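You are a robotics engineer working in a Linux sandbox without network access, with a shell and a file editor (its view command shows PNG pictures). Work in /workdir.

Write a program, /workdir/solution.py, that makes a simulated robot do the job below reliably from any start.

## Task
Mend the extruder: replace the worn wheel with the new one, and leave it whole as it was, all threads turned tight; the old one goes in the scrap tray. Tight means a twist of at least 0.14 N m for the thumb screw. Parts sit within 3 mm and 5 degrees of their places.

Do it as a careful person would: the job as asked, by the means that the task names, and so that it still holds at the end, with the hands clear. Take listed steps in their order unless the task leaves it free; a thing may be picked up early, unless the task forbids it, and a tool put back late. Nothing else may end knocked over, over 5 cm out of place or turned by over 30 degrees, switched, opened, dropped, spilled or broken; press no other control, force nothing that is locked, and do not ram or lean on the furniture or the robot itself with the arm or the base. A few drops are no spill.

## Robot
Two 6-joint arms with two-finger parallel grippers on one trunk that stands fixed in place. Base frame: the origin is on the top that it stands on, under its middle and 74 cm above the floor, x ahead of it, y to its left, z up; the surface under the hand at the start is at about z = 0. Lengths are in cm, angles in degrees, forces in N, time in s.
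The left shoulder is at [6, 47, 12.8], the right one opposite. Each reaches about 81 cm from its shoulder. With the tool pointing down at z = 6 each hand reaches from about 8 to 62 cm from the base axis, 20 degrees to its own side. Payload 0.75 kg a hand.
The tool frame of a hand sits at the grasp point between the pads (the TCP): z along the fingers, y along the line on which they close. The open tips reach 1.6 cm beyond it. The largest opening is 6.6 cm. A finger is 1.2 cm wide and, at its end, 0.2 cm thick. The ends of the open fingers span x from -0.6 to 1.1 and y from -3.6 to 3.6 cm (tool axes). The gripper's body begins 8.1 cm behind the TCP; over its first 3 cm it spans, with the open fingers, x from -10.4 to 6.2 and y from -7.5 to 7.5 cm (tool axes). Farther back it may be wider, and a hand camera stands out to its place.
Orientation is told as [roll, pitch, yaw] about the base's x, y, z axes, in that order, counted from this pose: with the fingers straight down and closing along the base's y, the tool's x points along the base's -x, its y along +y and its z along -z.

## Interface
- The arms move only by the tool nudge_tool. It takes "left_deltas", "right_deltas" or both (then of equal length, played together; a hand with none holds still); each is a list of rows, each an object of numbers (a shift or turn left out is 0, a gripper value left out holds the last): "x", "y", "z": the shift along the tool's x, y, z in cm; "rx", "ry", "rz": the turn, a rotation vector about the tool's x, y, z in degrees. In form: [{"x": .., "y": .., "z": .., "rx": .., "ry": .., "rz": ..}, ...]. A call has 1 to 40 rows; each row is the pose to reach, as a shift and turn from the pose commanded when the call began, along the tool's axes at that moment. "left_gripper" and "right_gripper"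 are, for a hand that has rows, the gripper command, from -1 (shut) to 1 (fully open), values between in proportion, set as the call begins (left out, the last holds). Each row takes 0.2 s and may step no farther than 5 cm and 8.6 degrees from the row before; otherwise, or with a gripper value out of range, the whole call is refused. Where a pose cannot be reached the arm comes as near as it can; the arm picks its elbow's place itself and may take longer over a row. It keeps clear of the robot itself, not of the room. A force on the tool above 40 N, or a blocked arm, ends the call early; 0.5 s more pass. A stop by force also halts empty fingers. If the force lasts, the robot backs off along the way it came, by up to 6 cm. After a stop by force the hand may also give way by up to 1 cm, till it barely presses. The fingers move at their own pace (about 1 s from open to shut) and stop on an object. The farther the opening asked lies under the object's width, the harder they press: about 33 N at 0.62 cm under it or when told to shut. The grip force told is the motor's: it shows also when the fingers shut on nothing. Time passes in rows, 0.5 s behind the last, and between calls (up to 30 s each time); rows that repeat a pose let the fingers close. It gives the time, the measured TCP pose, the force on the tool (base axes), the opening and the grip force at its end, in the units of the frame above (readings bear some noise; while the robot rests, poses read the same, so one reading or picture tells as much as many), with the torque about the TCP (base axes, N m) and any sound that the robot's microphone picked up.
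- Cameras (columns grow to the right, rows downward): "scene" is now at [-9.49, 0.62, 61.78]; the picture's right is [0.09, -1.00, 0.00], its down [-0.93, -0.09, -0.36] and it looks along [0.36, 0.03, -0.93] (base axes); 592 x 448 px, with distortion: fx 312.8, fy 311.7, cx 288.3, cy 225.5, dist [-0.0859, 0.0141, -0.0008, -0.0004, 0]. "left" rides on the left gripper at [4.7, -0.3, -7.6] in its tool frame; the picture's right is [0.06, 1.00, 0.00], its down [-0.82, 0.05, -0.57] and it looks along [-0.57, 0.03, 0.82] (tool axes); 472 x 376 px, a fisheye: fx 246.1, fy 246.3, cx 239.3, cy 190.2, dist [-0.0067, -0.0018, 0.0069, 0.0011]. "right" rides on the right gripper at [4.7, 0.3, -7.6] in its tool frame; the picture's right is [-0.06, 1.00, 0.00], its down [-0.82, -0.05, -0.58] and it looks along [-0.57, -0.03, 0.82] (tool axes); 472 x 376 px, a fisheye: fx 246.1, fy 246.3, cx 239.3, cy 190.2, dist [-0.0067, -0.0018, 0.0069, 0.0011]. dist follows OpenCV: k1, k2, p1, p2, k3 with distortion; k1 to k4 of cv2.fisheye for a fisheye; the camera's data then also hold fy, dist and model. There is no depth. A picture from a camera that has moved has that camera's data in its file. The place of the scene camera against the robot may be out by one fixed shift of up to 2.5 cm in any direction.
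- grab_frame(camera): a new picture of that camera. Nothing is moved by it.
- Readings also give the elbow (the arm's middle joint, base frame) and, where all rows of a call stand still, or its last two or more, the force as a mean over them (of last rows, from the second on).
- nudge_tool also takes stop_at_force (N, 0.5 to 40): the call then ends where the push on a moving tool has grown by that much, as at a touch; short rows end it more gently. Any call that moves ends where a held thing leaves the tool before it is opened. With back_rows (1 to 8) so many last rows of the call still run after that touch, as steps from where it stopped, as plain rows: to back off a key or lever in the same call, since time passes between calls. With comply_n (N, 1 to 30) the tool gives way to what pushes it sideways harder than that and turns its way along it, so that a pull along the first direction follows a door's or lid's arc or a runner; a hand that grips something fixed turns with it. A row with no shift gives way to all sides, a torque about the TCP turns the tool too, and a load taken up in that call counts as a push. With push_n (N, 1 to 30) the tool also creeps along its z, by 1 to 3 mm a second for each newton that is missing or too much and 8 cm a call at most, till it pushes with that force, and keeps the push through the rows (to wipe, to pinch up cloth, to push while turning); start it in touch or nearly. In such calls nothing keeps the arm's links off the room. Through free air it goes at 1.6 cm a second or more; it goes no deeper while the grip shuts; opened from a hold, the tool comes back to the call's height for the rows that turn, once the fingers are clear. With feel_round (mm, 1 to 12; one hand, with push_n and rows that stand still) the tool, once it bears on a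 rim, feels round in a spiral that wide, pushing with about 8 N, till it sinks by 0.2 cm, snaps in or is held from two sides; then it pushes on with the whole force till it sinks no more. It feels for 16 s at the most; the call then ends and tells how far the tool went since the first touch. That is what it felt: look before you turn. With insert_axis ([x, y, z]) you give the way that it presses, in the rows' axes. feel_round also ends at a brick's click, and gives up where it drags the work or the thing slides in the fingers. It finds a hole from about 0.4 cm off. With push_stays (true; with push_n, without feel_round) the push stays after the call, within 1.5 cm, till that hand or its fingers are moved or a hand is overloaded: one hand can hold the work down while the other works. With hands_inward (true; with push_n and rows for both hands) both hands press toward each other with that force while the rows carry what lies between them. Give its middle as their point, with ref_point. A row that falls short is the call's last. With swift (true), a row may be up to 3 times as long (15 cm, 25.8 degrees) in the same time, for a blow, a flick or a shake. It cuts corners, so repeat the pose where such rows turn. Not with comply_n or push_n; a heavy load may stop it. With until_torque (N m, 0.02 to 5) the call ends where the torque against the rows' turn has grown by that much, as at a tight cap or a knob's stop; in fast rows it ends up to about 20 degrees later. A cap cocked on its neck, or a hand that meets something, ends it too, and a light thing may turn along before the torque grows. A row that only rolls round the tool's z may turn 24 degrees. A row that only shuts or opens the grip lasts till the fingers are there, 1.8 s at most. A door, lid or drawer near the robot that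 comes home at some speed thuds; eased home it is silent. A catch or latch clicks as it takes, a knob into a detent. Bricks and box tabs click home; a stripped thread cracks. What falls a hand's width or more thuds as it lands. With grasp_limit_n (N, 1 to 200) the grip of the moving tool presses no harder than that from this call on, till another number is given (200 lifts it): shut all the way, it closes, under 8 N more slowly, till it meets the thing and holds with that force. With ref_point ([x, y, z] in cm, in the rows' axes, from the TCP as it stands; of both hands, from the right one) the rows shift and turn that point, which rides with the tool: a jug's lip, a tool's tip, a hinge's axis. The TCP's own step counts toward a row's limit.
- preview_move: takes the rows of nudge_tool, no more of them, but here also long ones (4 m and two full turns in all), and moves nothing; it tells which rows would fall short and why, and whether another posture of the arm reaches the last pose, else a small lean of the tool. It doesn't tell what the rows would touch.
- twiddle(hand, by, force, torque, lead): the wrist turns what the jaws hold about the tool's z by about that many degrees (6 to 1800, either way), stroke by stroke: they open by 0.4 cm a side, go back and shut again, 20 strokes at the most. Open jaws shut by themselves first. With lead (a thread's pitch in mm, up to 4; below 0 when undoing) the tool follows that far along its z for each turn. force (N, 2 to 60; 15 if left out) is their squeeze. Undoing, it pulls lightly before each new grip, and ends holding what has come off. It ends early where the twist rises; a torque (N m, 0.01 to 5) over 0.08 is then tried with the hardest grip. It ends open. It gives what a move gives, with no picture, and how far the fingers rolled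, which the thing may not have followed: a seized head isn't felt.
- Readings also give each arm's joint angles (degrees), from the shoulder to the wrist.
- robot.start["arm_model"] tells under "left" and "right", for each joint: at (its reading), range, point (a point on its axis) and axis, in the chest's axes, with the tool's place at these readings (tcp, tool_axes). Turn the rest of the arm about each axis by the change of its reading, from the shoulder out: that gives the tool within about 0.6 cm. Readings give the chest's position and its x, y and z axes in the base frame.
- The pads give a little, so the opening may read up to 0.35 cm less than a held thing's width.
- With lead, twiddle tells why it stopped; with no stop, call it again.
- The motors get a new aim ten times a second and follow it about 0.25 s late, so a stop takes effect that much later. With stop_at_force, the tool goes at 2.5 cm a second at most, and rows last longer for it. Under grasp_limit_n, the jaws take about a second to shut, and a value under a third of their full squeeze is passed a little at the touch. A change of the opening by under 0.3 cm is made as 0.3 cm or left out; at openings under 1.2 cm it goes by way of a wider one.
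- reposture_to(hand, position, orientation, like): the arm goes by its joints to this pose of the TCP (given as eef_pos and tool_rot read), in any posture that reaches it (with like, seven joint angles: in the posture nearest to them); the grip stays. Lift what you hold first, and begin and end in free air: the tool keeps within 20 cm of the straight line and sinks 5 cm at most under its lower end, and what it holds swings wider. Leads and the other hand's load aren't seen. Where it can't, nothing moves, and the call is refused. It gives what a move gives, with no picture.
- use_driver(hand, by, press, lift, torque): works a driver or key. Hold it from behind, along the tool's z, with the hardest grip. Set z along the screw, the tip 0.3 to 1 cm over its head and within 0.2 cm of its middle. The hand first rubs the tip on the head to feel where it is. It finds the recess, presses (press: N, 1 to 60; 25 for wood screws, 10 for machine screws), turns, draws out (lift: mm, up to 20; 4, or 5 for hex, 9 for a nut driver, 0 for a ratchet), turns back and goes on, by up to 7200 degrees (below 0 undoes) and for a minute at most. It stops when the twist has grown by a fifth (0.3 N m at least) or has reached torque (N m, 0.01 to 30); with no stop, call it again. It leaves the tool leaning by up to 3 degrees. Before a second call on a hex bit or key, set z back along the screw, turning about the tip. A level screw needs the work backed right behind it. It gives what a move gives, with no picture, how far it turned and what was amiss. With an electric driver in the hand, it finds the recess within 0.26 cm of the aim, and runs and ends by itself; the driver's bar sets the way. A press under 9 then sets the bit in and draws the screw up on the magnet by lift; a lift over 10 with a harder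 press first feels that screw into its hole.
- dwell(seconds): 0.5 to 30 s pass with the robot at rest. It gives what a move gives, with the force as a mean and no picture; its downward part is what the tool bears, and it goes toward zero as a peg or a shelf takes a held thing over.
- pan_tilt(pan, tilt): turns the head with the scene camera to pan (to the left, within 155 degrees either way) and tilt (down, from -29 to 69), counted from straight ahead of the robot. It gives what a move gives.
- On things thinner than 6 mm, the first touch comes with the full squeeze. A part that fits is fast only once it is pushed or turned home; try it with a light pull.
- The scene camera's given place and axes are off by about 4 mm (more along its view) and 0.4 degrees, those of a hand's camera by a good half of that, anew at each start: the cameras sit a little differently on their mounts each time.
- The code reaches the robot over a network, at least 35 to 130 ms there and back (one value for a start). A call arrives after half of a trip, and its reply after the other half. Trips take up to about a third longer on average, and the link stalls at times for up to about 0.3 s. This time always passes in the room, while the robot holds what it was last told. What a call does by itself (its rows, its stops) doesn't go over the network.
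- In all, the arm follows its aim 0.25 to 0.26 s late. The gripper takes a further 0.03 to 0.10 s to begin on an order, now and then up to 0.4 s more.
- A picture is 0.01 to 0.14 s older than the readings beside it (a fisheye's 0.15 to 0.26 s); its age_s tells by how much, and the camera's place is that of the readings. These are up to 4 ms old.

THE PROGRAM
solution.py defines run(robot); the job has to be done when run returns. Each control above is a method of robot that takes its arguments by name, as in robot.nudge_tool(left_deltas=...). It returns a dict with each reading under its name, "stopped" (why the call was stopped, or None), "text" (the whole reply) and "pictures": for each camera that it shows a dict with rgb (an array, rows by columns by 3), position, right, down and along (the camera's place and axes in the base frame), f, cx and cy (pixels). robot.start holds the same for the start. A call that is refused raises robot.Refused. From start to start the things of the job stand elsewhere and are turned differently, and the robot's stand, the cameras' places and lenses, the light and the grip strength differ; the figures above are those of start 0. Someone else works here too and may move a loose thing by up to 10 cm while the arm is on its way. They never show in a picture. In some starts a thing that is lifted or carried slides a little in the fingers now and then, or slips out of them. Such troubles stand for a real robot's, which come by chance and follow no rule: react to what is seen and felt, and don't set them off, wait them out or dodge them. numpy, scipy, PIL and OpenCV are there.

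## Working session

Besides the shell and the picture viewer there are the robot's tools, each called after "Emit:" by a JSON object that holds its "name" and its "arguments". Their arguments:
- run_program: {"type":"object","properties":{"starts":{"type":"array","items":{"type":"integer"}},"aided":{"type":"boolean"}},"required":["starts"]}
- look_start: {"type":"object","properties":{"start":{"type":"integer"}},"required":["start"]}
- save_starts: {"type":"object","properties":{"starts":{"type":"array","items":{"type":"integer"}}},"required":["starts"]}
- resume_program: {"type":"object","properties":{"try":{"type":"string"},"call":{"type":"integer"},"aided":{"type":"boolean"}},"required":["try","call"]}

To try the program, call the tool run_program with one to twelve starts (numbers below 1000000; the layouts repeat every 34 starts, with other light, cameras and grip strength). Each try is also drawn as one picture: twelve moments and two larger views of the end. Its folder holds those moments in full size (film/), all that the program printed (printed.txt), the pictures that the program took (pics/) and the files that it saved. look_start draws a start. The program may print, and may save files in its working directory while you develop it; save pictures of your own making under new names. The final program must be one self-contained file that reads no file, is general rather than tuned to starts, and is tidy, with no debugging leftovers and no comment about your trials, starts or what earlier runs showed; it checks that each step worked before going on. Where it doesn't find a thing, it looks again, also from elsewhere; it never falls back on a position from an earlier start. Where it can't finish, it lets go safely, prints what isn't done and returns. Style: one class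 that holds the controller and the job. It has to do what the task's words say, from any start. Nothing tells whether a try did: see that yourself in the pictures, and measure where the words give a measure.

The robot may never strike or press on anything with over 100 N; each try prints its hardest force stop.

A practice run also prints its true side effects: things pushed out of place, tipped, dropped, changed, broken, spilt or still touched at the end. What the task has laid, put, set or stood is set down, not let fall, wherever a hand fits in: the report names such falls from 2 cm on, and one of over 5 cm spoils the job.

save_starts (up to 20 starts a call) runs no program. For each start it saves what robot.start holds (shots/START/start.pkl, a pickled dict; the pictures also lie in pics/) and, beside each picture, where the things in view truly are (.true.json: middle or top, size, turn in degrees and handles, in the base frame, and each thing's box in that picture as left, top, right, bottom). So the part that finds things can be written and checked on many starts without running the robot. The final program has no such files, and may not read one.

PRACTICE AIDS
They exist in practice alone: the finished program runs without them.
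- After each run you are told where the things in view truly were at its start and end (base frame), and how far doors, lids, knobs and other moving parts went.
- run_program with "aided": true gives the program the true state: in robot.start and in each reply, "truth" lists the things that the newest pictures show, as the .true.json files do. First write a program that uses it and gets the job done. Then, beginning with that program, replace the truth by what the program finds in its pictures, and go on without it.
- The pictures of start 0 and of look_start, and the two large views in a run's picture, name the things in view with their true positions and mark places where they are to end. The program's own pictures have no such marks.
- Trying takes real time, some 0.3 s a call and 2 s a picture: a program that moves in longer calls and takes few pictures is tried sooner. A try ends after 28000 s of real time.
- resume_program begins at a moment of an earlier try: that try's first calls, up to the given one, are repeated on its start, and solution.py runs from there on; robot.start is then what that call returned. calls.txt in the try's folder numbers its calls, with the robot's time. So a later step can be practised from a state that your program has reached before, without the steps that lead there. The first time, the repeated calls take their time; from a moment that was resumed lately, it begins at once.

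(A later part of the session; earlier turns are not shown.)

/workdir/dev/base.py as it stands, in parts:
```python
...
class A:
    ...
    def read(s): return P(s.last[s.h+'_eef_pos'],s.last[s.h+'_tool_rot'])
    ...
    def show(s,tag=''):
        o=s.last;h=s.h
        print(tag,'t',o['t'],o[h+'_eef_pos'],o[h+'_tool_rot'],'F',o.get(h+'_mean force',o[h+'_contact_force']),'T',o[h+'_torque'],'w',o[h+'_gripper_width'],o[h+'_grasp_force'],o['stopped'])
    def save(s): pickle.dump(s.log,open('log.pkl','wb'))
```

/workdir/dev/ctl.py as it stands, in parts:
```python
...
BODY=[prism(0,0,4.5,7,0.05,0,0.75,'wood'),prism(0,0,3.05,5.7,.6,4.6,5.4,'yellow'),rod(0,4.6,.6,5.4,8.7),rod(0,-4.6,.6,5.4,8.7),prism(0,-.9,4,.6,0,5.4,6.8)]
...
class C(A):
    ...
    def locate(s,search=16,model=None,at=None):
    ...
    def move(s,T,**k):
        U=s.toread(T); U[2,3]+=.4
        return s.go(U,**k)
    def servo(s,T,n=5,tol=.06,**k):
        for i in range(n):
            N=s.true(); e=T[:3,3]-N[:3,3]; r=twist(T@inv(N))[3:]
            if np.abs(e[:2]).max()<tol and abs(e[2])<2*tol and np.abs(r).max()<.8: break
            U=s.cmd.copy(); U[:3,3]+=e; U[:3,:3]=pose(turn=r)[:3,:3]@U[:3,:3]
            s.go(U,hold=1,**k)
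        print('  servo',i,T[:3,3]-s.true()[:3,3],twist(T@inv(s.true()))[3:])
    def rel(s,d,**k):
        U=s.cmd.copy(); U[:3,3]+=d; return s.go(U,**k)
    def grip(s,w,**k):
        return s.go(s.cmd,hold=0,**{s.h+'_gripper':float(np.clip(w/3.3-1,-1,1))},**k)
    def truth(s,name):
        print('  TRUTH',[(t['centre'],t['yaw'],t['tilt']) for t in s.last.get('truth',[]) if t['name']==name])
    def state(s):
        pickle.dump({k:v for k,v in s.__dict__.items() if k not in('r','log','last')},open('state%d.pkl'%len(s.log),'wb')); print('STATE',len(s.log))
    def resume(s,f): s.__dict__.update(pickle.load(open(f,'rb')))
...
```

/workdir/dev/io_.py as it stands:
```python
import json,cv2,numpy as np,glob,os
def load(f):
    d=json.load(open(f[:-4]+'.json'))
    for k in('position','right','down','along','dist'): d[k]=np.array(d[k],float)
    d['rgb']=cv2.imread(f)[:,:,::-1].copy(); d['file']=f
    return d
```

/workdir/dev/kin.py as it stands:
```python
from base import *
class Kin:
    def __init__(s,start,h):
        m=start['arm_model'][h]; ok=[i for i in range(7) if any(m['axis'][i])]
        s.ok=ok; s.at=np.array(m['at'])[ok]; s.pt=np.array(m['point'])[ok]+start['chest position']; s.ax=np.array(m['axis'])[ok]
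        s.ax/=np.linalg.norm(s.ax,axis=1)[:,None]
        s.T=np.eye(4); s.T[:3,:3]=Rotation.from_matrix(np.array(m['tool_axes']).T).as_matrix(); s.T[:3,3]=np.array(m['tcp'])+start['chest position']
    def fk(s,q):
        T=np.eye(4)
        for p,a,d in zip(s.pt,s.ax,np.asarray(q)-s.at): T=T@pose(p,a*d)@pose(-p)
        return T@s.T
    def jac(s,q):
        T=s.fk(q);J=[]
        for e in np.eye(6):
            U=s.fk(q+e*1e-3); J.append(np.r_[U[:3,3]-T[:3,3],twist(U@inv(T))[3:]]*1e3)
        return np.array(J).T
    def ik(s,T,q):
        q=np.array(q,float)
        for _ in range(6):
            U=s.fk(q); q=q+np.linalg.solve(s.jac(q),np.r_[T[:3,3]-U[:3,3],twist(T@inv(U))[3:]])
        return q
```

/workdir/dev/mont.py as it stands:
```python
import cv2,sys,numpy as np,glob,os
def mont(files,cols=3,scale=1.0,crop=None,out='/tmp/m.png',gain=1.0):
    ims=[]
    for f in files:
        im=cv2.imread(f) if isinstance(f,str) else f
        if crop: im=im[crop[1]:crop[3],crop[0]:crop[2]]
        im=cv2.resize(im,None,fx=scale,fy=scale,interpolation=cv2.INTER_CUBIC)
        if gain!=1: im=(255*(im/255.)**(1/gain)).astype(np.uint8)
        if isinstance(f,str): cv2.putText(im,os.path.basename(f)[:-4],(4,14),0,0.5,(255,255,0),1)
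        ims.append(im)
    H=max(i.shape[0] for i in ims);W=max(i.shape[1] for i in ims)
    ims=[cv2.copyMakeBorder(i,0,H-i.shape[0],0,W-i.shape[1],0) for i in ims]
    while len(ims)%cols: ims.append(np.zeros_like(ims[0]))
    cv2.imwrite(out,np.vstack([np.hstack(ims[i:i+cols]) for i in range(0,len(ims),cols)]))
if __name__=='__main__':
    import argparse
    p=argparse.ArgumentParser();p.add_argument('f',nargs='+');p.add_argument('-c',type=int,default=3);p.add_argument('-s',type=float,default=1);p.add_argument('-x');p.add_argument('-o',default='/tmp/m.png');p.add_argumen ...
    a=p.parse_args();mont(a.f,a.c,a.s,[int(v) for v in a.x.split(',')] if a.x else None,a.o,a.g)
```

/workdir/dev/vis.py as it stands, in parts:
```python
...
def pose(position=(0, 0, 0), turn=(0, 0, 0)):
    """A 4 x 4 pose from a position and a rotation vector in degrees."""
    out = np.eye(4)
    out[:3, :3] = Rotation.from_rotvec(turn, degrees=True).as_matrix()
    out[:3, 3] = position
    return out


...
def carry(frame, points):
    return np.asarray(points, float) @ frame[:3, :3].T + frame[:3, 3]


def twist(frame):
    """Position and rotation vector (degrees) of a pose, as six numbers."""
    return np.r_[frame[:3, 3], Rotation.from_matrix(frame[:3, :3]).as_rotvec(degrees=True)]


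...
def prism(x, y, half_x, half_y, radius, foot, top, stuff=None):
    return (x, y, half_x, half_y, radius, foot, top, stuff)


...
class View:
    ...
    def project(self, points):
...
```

View /tmp/m.png

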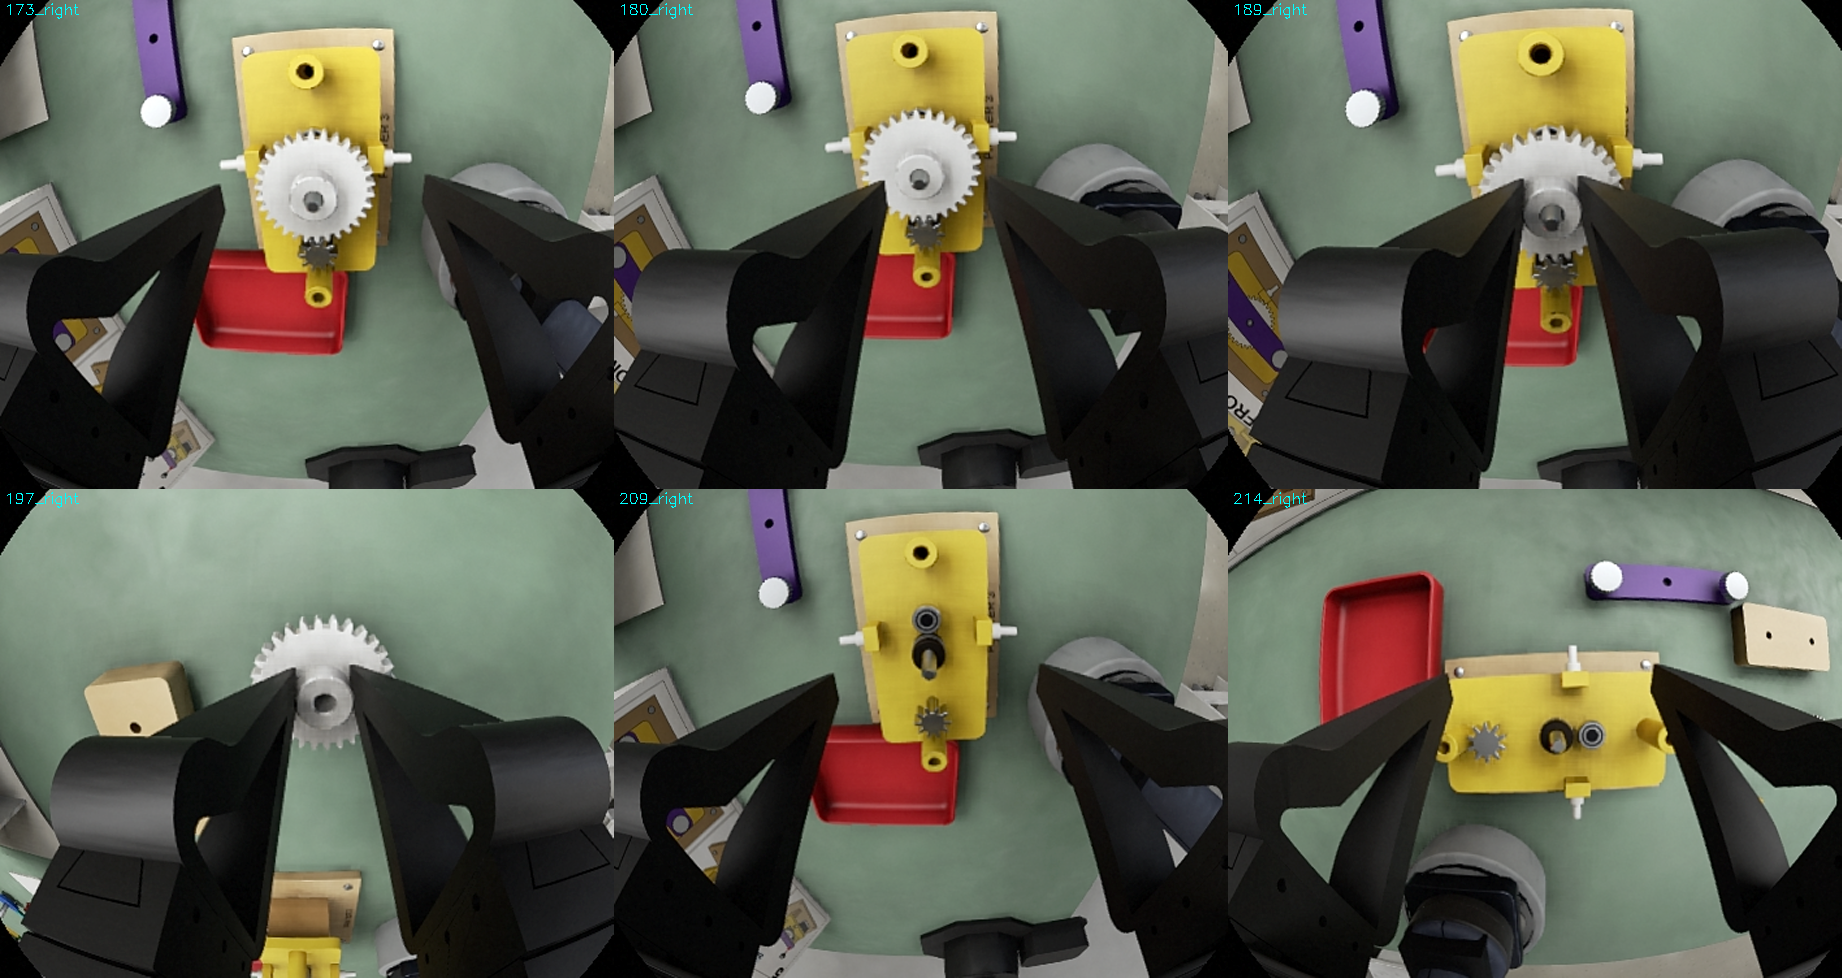

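```bash
cd /workdir; python3 - <<'E'
import sys; sys.path.insert(0,'dev')
from t5 import * if False else None
E
python3 - <<'E'
import sys; sys.path.insert(0,'dev')
from io_ import *; from base import *; from mont import mont
import glob
ims=[]
for f in sorted(glob.glob('runs/010_start1/pics/2[0-3]*_right.png'))[1:]:
    v=View(load(f)); T0=v.read.copy(); T0=pose(T0[:3,3],(0,-3.5,1))@pose(-T0[:3,3])@T0
    p=v.project(carry(inv(T0),[(12,-6,7.5)]))[0].astype(int)
    im=cv2.imread(f)[max(0,p[1]-45):p[1]+45,max(0,p[0]-45):p[0]+45]
    ims.append(im)
mont(ims,4,5,gain=1.6)
E
```

```text
  File "<stdin>", line 2
    from t5 import * if False else None
                     ^^
SyntaxError: invalid syntax
```

View /tmp/m.png

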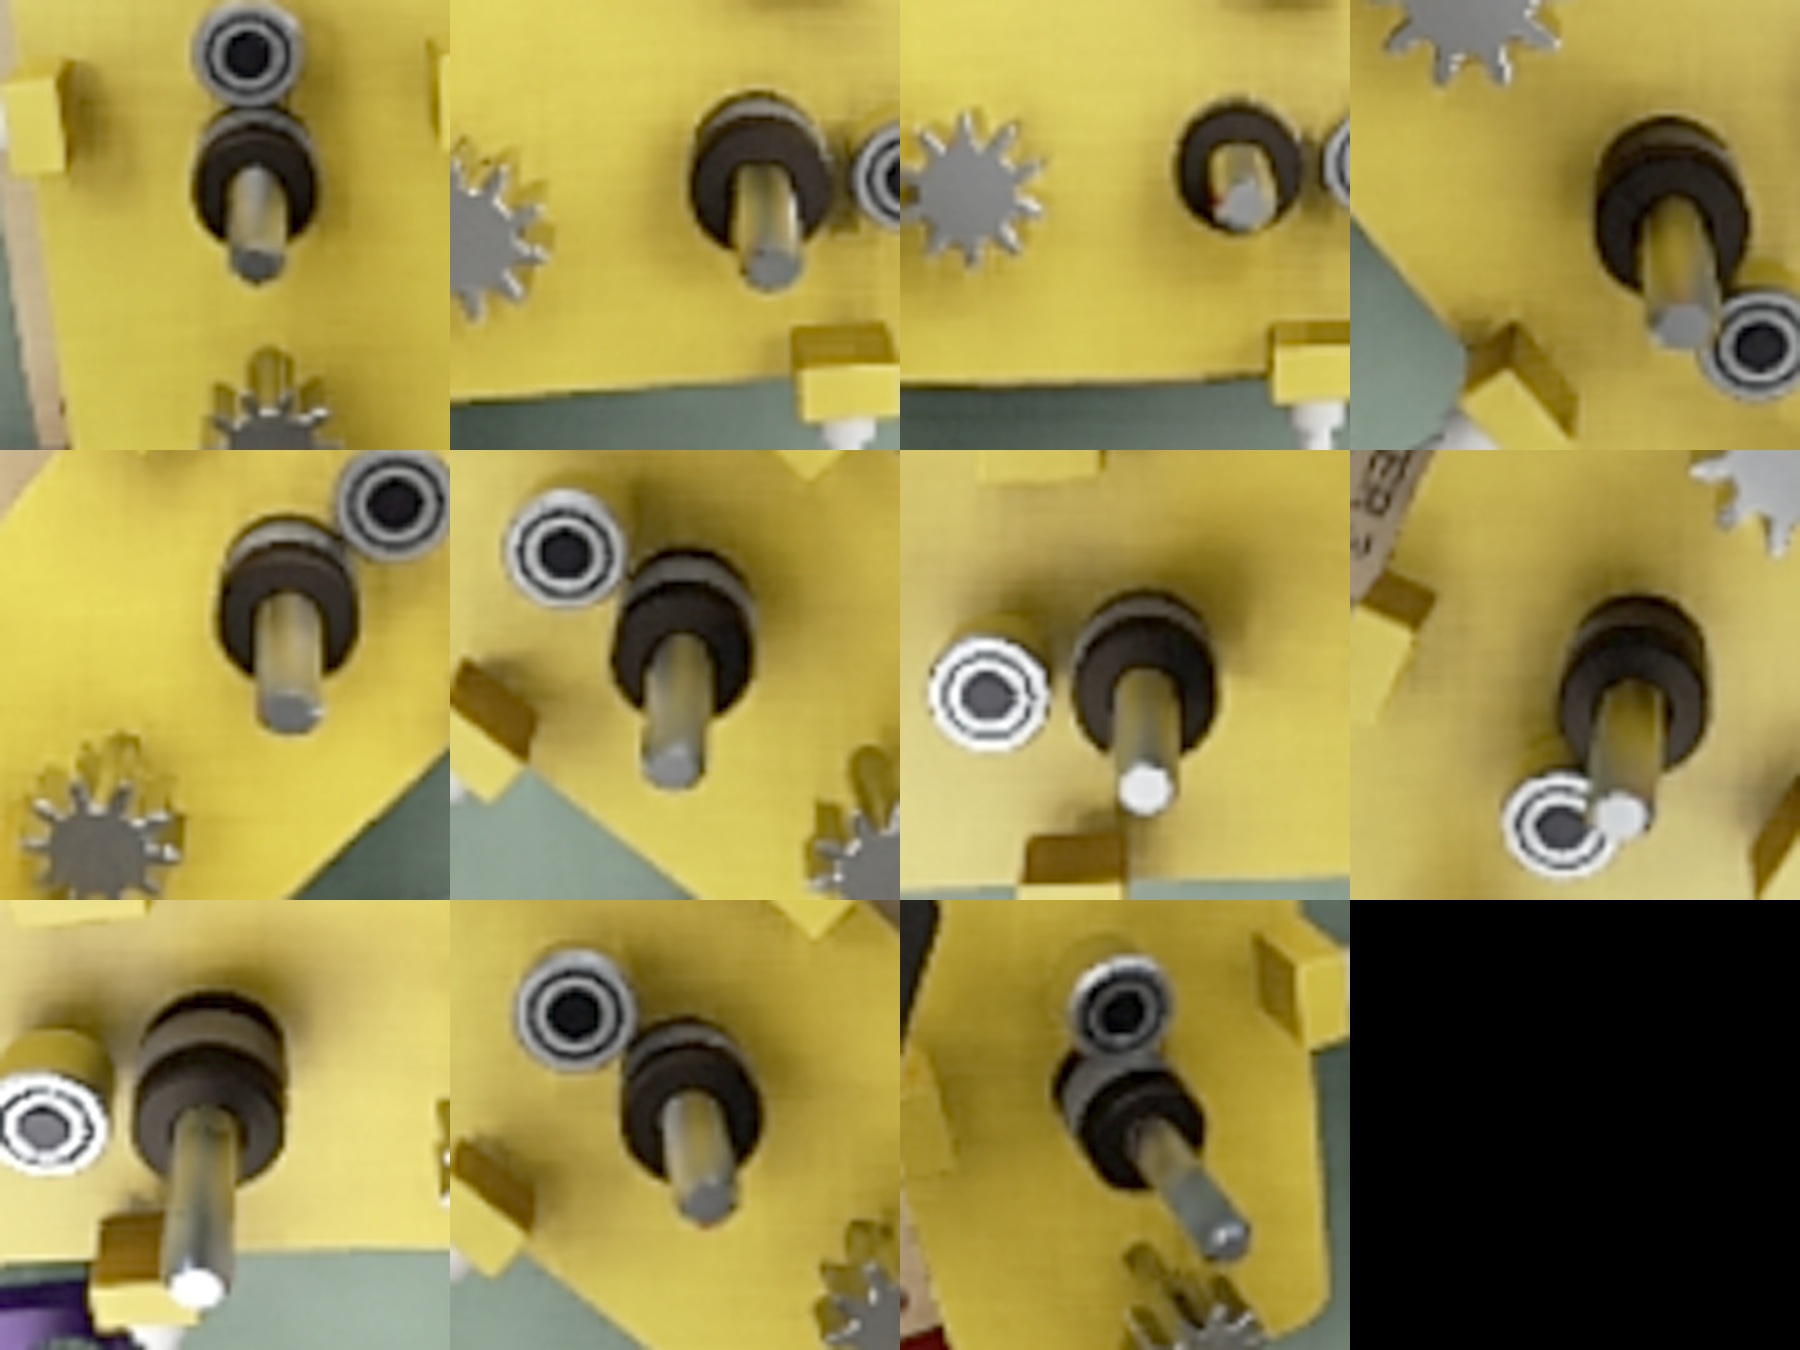

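```bash
cd /workdir; python3 - <<'E'
import re
s=open('dev/ctl.py').read()
old=s[s.index('BODY='):s.index('BLOCK=')]
new='''BODY=[prism(0,0,4.5,7,0.05,0,0.7,'wood'),prism(0,0,2.914,5.62,.6,4.55,5.4,'yellow'),
  prism(2.75,-.8,.3,.55,0,5.4,6.6),prism(-2.75,-.8,.3,.55,0,5.4,6.6),prism(3.6,-.8,.7,.33,0,5.8,6.4),prism(-3.6,-.8,.7,.33,0,5.8,6.4),rod(0,3,.9,7,7.7),rod(0,0,.27,5.4,9.2),rod(0,0,.7,5.4,7),prism(0,3,2.2,2.2,.3,.75,4.8),prism(0,-3.5,2,.8,0,.75,4.8),
  rod(0,4.6,.6,5.4,8.7),rod(0,-4.6,.6,5.4,8.7),rod(0,4.6,.27,8.7,8.7,'hole'),rod(0,-4.6,.27,8.7,8.7,'hole')]
BRIDGE=[prism(0,0,1.2,5.6,.6,8.7,9.5,'purple'),rod(0,0,.32,9.5,9.5,'hole')]
GEAR=[rod(0,0,2.4,7,7.6),rod(0,0,.9,7.6,8.6)]
SCREWS=[rod(0,4.6,1.03,9.5,10.9),rod(0,-4.6,1.03,9.5,10.9)]
'''
s=s.replace(old,new)
open('dev/ctl.py','w').write(s)
E
cat > solution.py <<'E'
import sys,time; sys.path.insert(0,'/workdir/dev')
from ctl import *
def run(robot):
  a=C(robot); a.resume('/workdir/runs/010_start1/state60.pkl'); a.model=BODY
  try:
    a.dp=np.array([.68,.3,-.3]); a.dR=pose(turn=(0,-3.5,1.2))[:3,:3]
    T=P([11.75,-6,12],[0,0,90]); a.move(T,right_gripper=-.2); a.locate(); a.servo(T); a.locate()
    T[2,3]=9; a.servo(T); a.locate()
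    T[2,3]=7.7; a.servo(T); a.locate(); a.show('down')
    a.grip(0); a.show('shut'); a.pic()
    for k in range(6): a.rel([0,0,1]); a.show('up')
    a.locate(); a.truth('worn wheel')
    a.move(P([12,-6,15],[0,0,90]))
    for tgt,r in (([16.5,4.5,8],[0,0,90]),([12,11,8],[0,0,90]),([12,14,3],[0,0,90]),([12,14,3],[15,0,90]),([12,14,3],[0,-15,90]),([12,14,3],[0,-25,90]),([12,14,3],[0,15,90]),([12,11,3],[0,0,90]),([12,12,3],[0,0,90])):
        d=twist(inv(a.cmd)@P(tgt,r))
        o=robot.preview_move(right_deltas=[dict(zip(('x','y','z','rx','ry','rz'),map(float,d)))]); print(tgt,r,o['text'][:400])
    a.move(P([16.5,6,14],[0,0,90])); a.pic(); a.move(P([16.5,6,4],[0,0,90])); a.show('over tray'); a.pic()
    for k in range(8):
        a.rel([0,0,-.4]); a.show('down'); a.truth('worn wheel')
        if a.last['right_mean force'][2]>4: break
    a.grip(3); a.rel([0,0,5]); a.pic(); a.truth('worn wheel')
    a.move(P([16.5,6,15],[0,0,90]))
    a.move(P([7,-21,15],[0,0,90])); a.pic()
    a.move(P([5.5,-21,6],[0,0,90])); a.pic(); a.truth('new wheel')
    a.state()
  finally: a.save()
E
```

```text
(no output)
```

Emit:
{"name": "resume_program", "arguments": {"try": "010_start1", "call": 193, "aided": true}}

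```text
start 1: the program ran to its end; ended at 315 s after 54 calls; force stops 0; side effects: none; picture: runs/011_start1/film.png
truly, at the start (base frame, cm): new wheel middle [5.5, -21.0, 0.8], turned 63.0 degrees; reduction gear middle [12.0, -6.0, 7.8], turned -90.0 degrees; extruder bridge middle [12.0, -6.0, 9.1], turned -90.0 degrees; thumb screw middle [12.0, -1.4, 9.6], turned -90.0 degrees; thumb screw middle [12.0, -10.6, 9.6], turned -90.0 degrees; scrap top [16.5, 5.8, 0.4], turned 177.0 degrees; leaflet middle [42.1, -32.0, 13.3], turned 90.0 degrees; screw block middle [18.0, -24.0, 0.9], turned -90.0 degrees; leaflet middle [41.5, 16.1, 13.3], turned -84.0 degrees
truly, at the end (base frame, cm): new wheel middle [5.5, -21.0, 0.8], turned 63.0 degrees; reduction gear middle [9.8, -28.0, 0.8], turned -88.0 degrees; extruder bridge middle [21.4, -14.1, 0.4], turned -89.0 degrees; thumb screw middle [21.2, -9.5, 1.3], turned -149.0 degrees; thumb screw middle [21.3, -18.6, 1.3], turned -135.0 degrees; worn wheel middle [15.9, 5.8, 1.2], turned -92.0 degrees; scrap top [16.5, 5.8, 0.4], turned 177.0 degrees; screw block middle [18.0, -24.0, 0.9], turned -90.0 degrees; scrap tray middle [16.5, 5.8, 1.3], turned 177.0 degrees; leaflet middle [41.5, 16.1, 13.3], turned -84.0 degrees; leaflet middle [42.1, -32.0, 13.3], turned 90.0 degrees
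 [0.24, -0.2, 0.01] w 1.33 32.8 None
up t 290.1 [11.67, -6.52, 8.7] [3.1, 0.8, 88.7] F [7.33, 5.74, -5.97] T [0.26, -0.18, 0.01] w 1.33 33.0 None
up t 291.3 [11.67, -6.51, 9.26] [3.3, 1.3, 88.6] F [7.48, 7.13, -6.67] T [0.28, -0.16, 0.0] w 1.33 33.6 None
up t 292.5 [11.67, -6.49, 9.88] [3.4, 1.9, 88.6] F [7.99, 8.3, -7.76] T [0.25, -0.12, -0.03] w 1.33 33.1 None
up t 293.7 [11.66, -6.52, 10.76] [3.4, 2.1, 88.5] F [7.47, 8.48, -7.56] T [0.26, -0.14, -0.01] w 1.33 33.0 None
up t 294.9 [10.66, -6.67, 12.12] [4.3, 2.4, 89.2] F [2.4, 2.55, -3.92] T [0.08, -0.02, -0.01] w 1.33 32.8 None
  loc 28 [11.33 -6.19 11.77] [ 0.55  3.15 90.24] err [ 0.67  0.48 -0.35] [-0.77 -3.74  1.22] 0.86 252
  TRUTH [([11.0, -6.2, 10.3], -92.0, 2)]
[16.5, 4.5, 8] [0, 0, 90] every row is in reach
[12, 11, 8] [0, 0, 90] every row is in reach
[12, 14, 3] [0, 0, 90] right hand would fall short: row 1 (row 1: joint 2 at its end (1 is at the shoulder); short by 2.1 cm and 0.0 degrees; no clear posture reaches the last pose from here; it does with the tool turned by [21.0, 21.0, 0.0] degrees about the base axes)
[12, 14, 3] [15, 0, 90] right hand would fall short: row 1 (row 1: the arm is stretched; short by 2.8 cm and 1.0 degrees; no clear posture reaches the last pose from here; it does with the tool turned by [29.0, 0.0, -8.0] degrees about the base axes)
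[12, 14, 3] [0, -15, 90] every row is in reach
[12, 14, 3] [0, -25, 90] every row is in reach
[12, 14, 3] [0, 15, 90] right hand would fall short: row 1 (row 1: the arm is stretched; short by 7.0 cm and 4.0 degrees; no clear posture reaches the last pose from here)
[12, 11, 3] [0, 0, 90] every row is in reach
[12, 12, 3] [0, 0, 90] every row is in reach
over tray t 301.0 [15.67, 5.34, 4.43] [3.9, -0.3, 88.7] F [0.15, 0.64, 1.19] T [-0.07, 0.02, -0.01] w 1.33 32.9 None
down t 302.3 [15.67, 5.32, 4.07] [3.9, -0.3, 88.7] F [0.01, 0.65, 1.42] T [-0.1, 0.01, 0.0] w 1.33 33.5 None
  TRUTH [([15.8, 5.8, 2.2], -92.0, 1)]
down t 303.5 [15.69, 5.31, 3.73] [3.9, -0.3, 88.7] F [0.31, 0.49, 1.24] T [-0.1, 0.05, 0.0] w 1.33 32.7 None
  TRUTH [([15.8, 5.8, 1.8], -92.0, 1)]
down t 304.8 [15.71, 5.29, 3.23] [3.9, -0.3, 88.7] F [0.0, 0.6, 1.46] T [-0.1, 0.0, 0.02] w 1.33 32.8 None
  TRUTH [([15.9, 5.8, 1.3], -92.0, 1)]
down t 305.9 [15.72, 5.32, 3.1] [3.9, -0.3, 88.7] F [-0.32, -1.69, 7.74] T [-0.22, 0.01, -0.03] w 1.33 33.5 None
  TRUTH [([15.9, 5.8, 1.2], -92.0, 1)]
  TRUTH [([15.9, 5.8, 1.2], -92.0, 0)]
  TRUTH [([5.5, -21.0, 0.8], 63.0, 0)]
STATE 45
```

```bash
cd /workdir; head -20 runs/011_start1/printed.txt; python3 dev/mont.py runs/011_start1/pics/*_right.png -c 4 -s 1 -g 1.2
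```

```text
  loc 2 [11.78 -6.23 11.74] [-0.11  1.76 90.03] err [ 0.67  0.47 -0.37] [-0.79 -3.7   1.21] 0.79 268
  servo 4 [ 0.05 -0.02  0.05] [ 0.24 -0.19  0.18]
  loc 7 [11.66 -5.97 11.95] [ 0.18  0.22 89.8 ] err [ 0.63  0.48 -0.37] [-0.77 -3.71  1.19] 0.8 274
  servo 4 [ 0.02 -0.1  -0.02] [ 0.05 -0.09 -0.22]
  loc 13 [11.74 -5.94  9.  ] [ 0.13  0.04 90.48] err [ 0.64  0.44 -0.39] [-0.76 -3.67  1.46] 0.75 225
  servo 4 [-0.16  0.   -0.03] [0.   0.08 0.12]
  loc 19 [11.89 -6.01  7.72] [-0.02  0.06 90.07] err [ 0.62  0.43 -0.4 ] [-0.81 -3.61  1.65] 0.83 183
down t 286.4 [11.27, -6.44, 8.12] [3.6, -0.7, 88.4] F [4.2, -0.6, 5.0] T [0.08, 0.03, -0.03] w 2.63 0.0 None
shut t 287.6 [11.67, -6.53, 7.98] [3.0, -0.3, 88.7] F [6.12, -1.86, 4.97] T [0.1, -0.17, 0.0] w 1.33 33.4 None
up t 288.9 [11.67, -6.54, 8.2] [3.0, 0.2, 88.7] F [7.62, 4.38, -5.4] T [0.24, -0.2, 0.01] w 1.33 32.8 None
up t 290.1 [11.67, -6.52, 8.7] [3.1, 0.8, 88.7] F [7.33, 5.74, -5.97] T [0.26, -0.18, 0.01] w 1.33 33.0 None
up t 291.3 [11.67, -6.51, 9.26] [3.3, 1.3, 88.6] F [7.48, 7.13, -6.67] T [0.28, -0.16, 0.0] w 1.33 33.6 None
up t 292.5 [11.67, -6.49, 9.88] [3.4, 1.9, 88.6] F [7.99, 8.3, -7.76] T [0.25, -0.12, -0.03] w 1.33 33.1 None
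up t 293.7 [11.66, -6.52, 10.76] [3.4, 2.1, 88.5] F [7.47, 8.48, -7.56] T [0.26, -0.14, -0.01] w 1.33 33.0 None
up t 294.9 [10.66, -6.67, 12.12] [4.3, 2.4, 89.2] F [2.4, 2.55, -3.92] T [0.08, -0.02, -0.01] w 1.33 32.8 None
  loc 28 [11.33 -6.19 11.77] [ 0.55  3.15 90.24] err [ 0.67  0.48 -0.35] [-0.77 -3.74  1.22] 0.86 252
  TRUTH [([11.0, -6.2, 10.3], -92.0, 2)]
[16.5, 4.5, 8] [0, 0, 90] every row is in reach
[12, 11, 8] [0, 0, 90] every row is in reach
[12, 14, 3] [0, 0, 90] right hand would fall short: row 1 (row 1: joint 2 at its end (1 is at the shoulder); short by 2.1 cm and 0.0 degrees; no clear posture reaches the last pose from here; it does with the tool turned by [21.0, 21.0, 0.0] degrees about the base axes)
```

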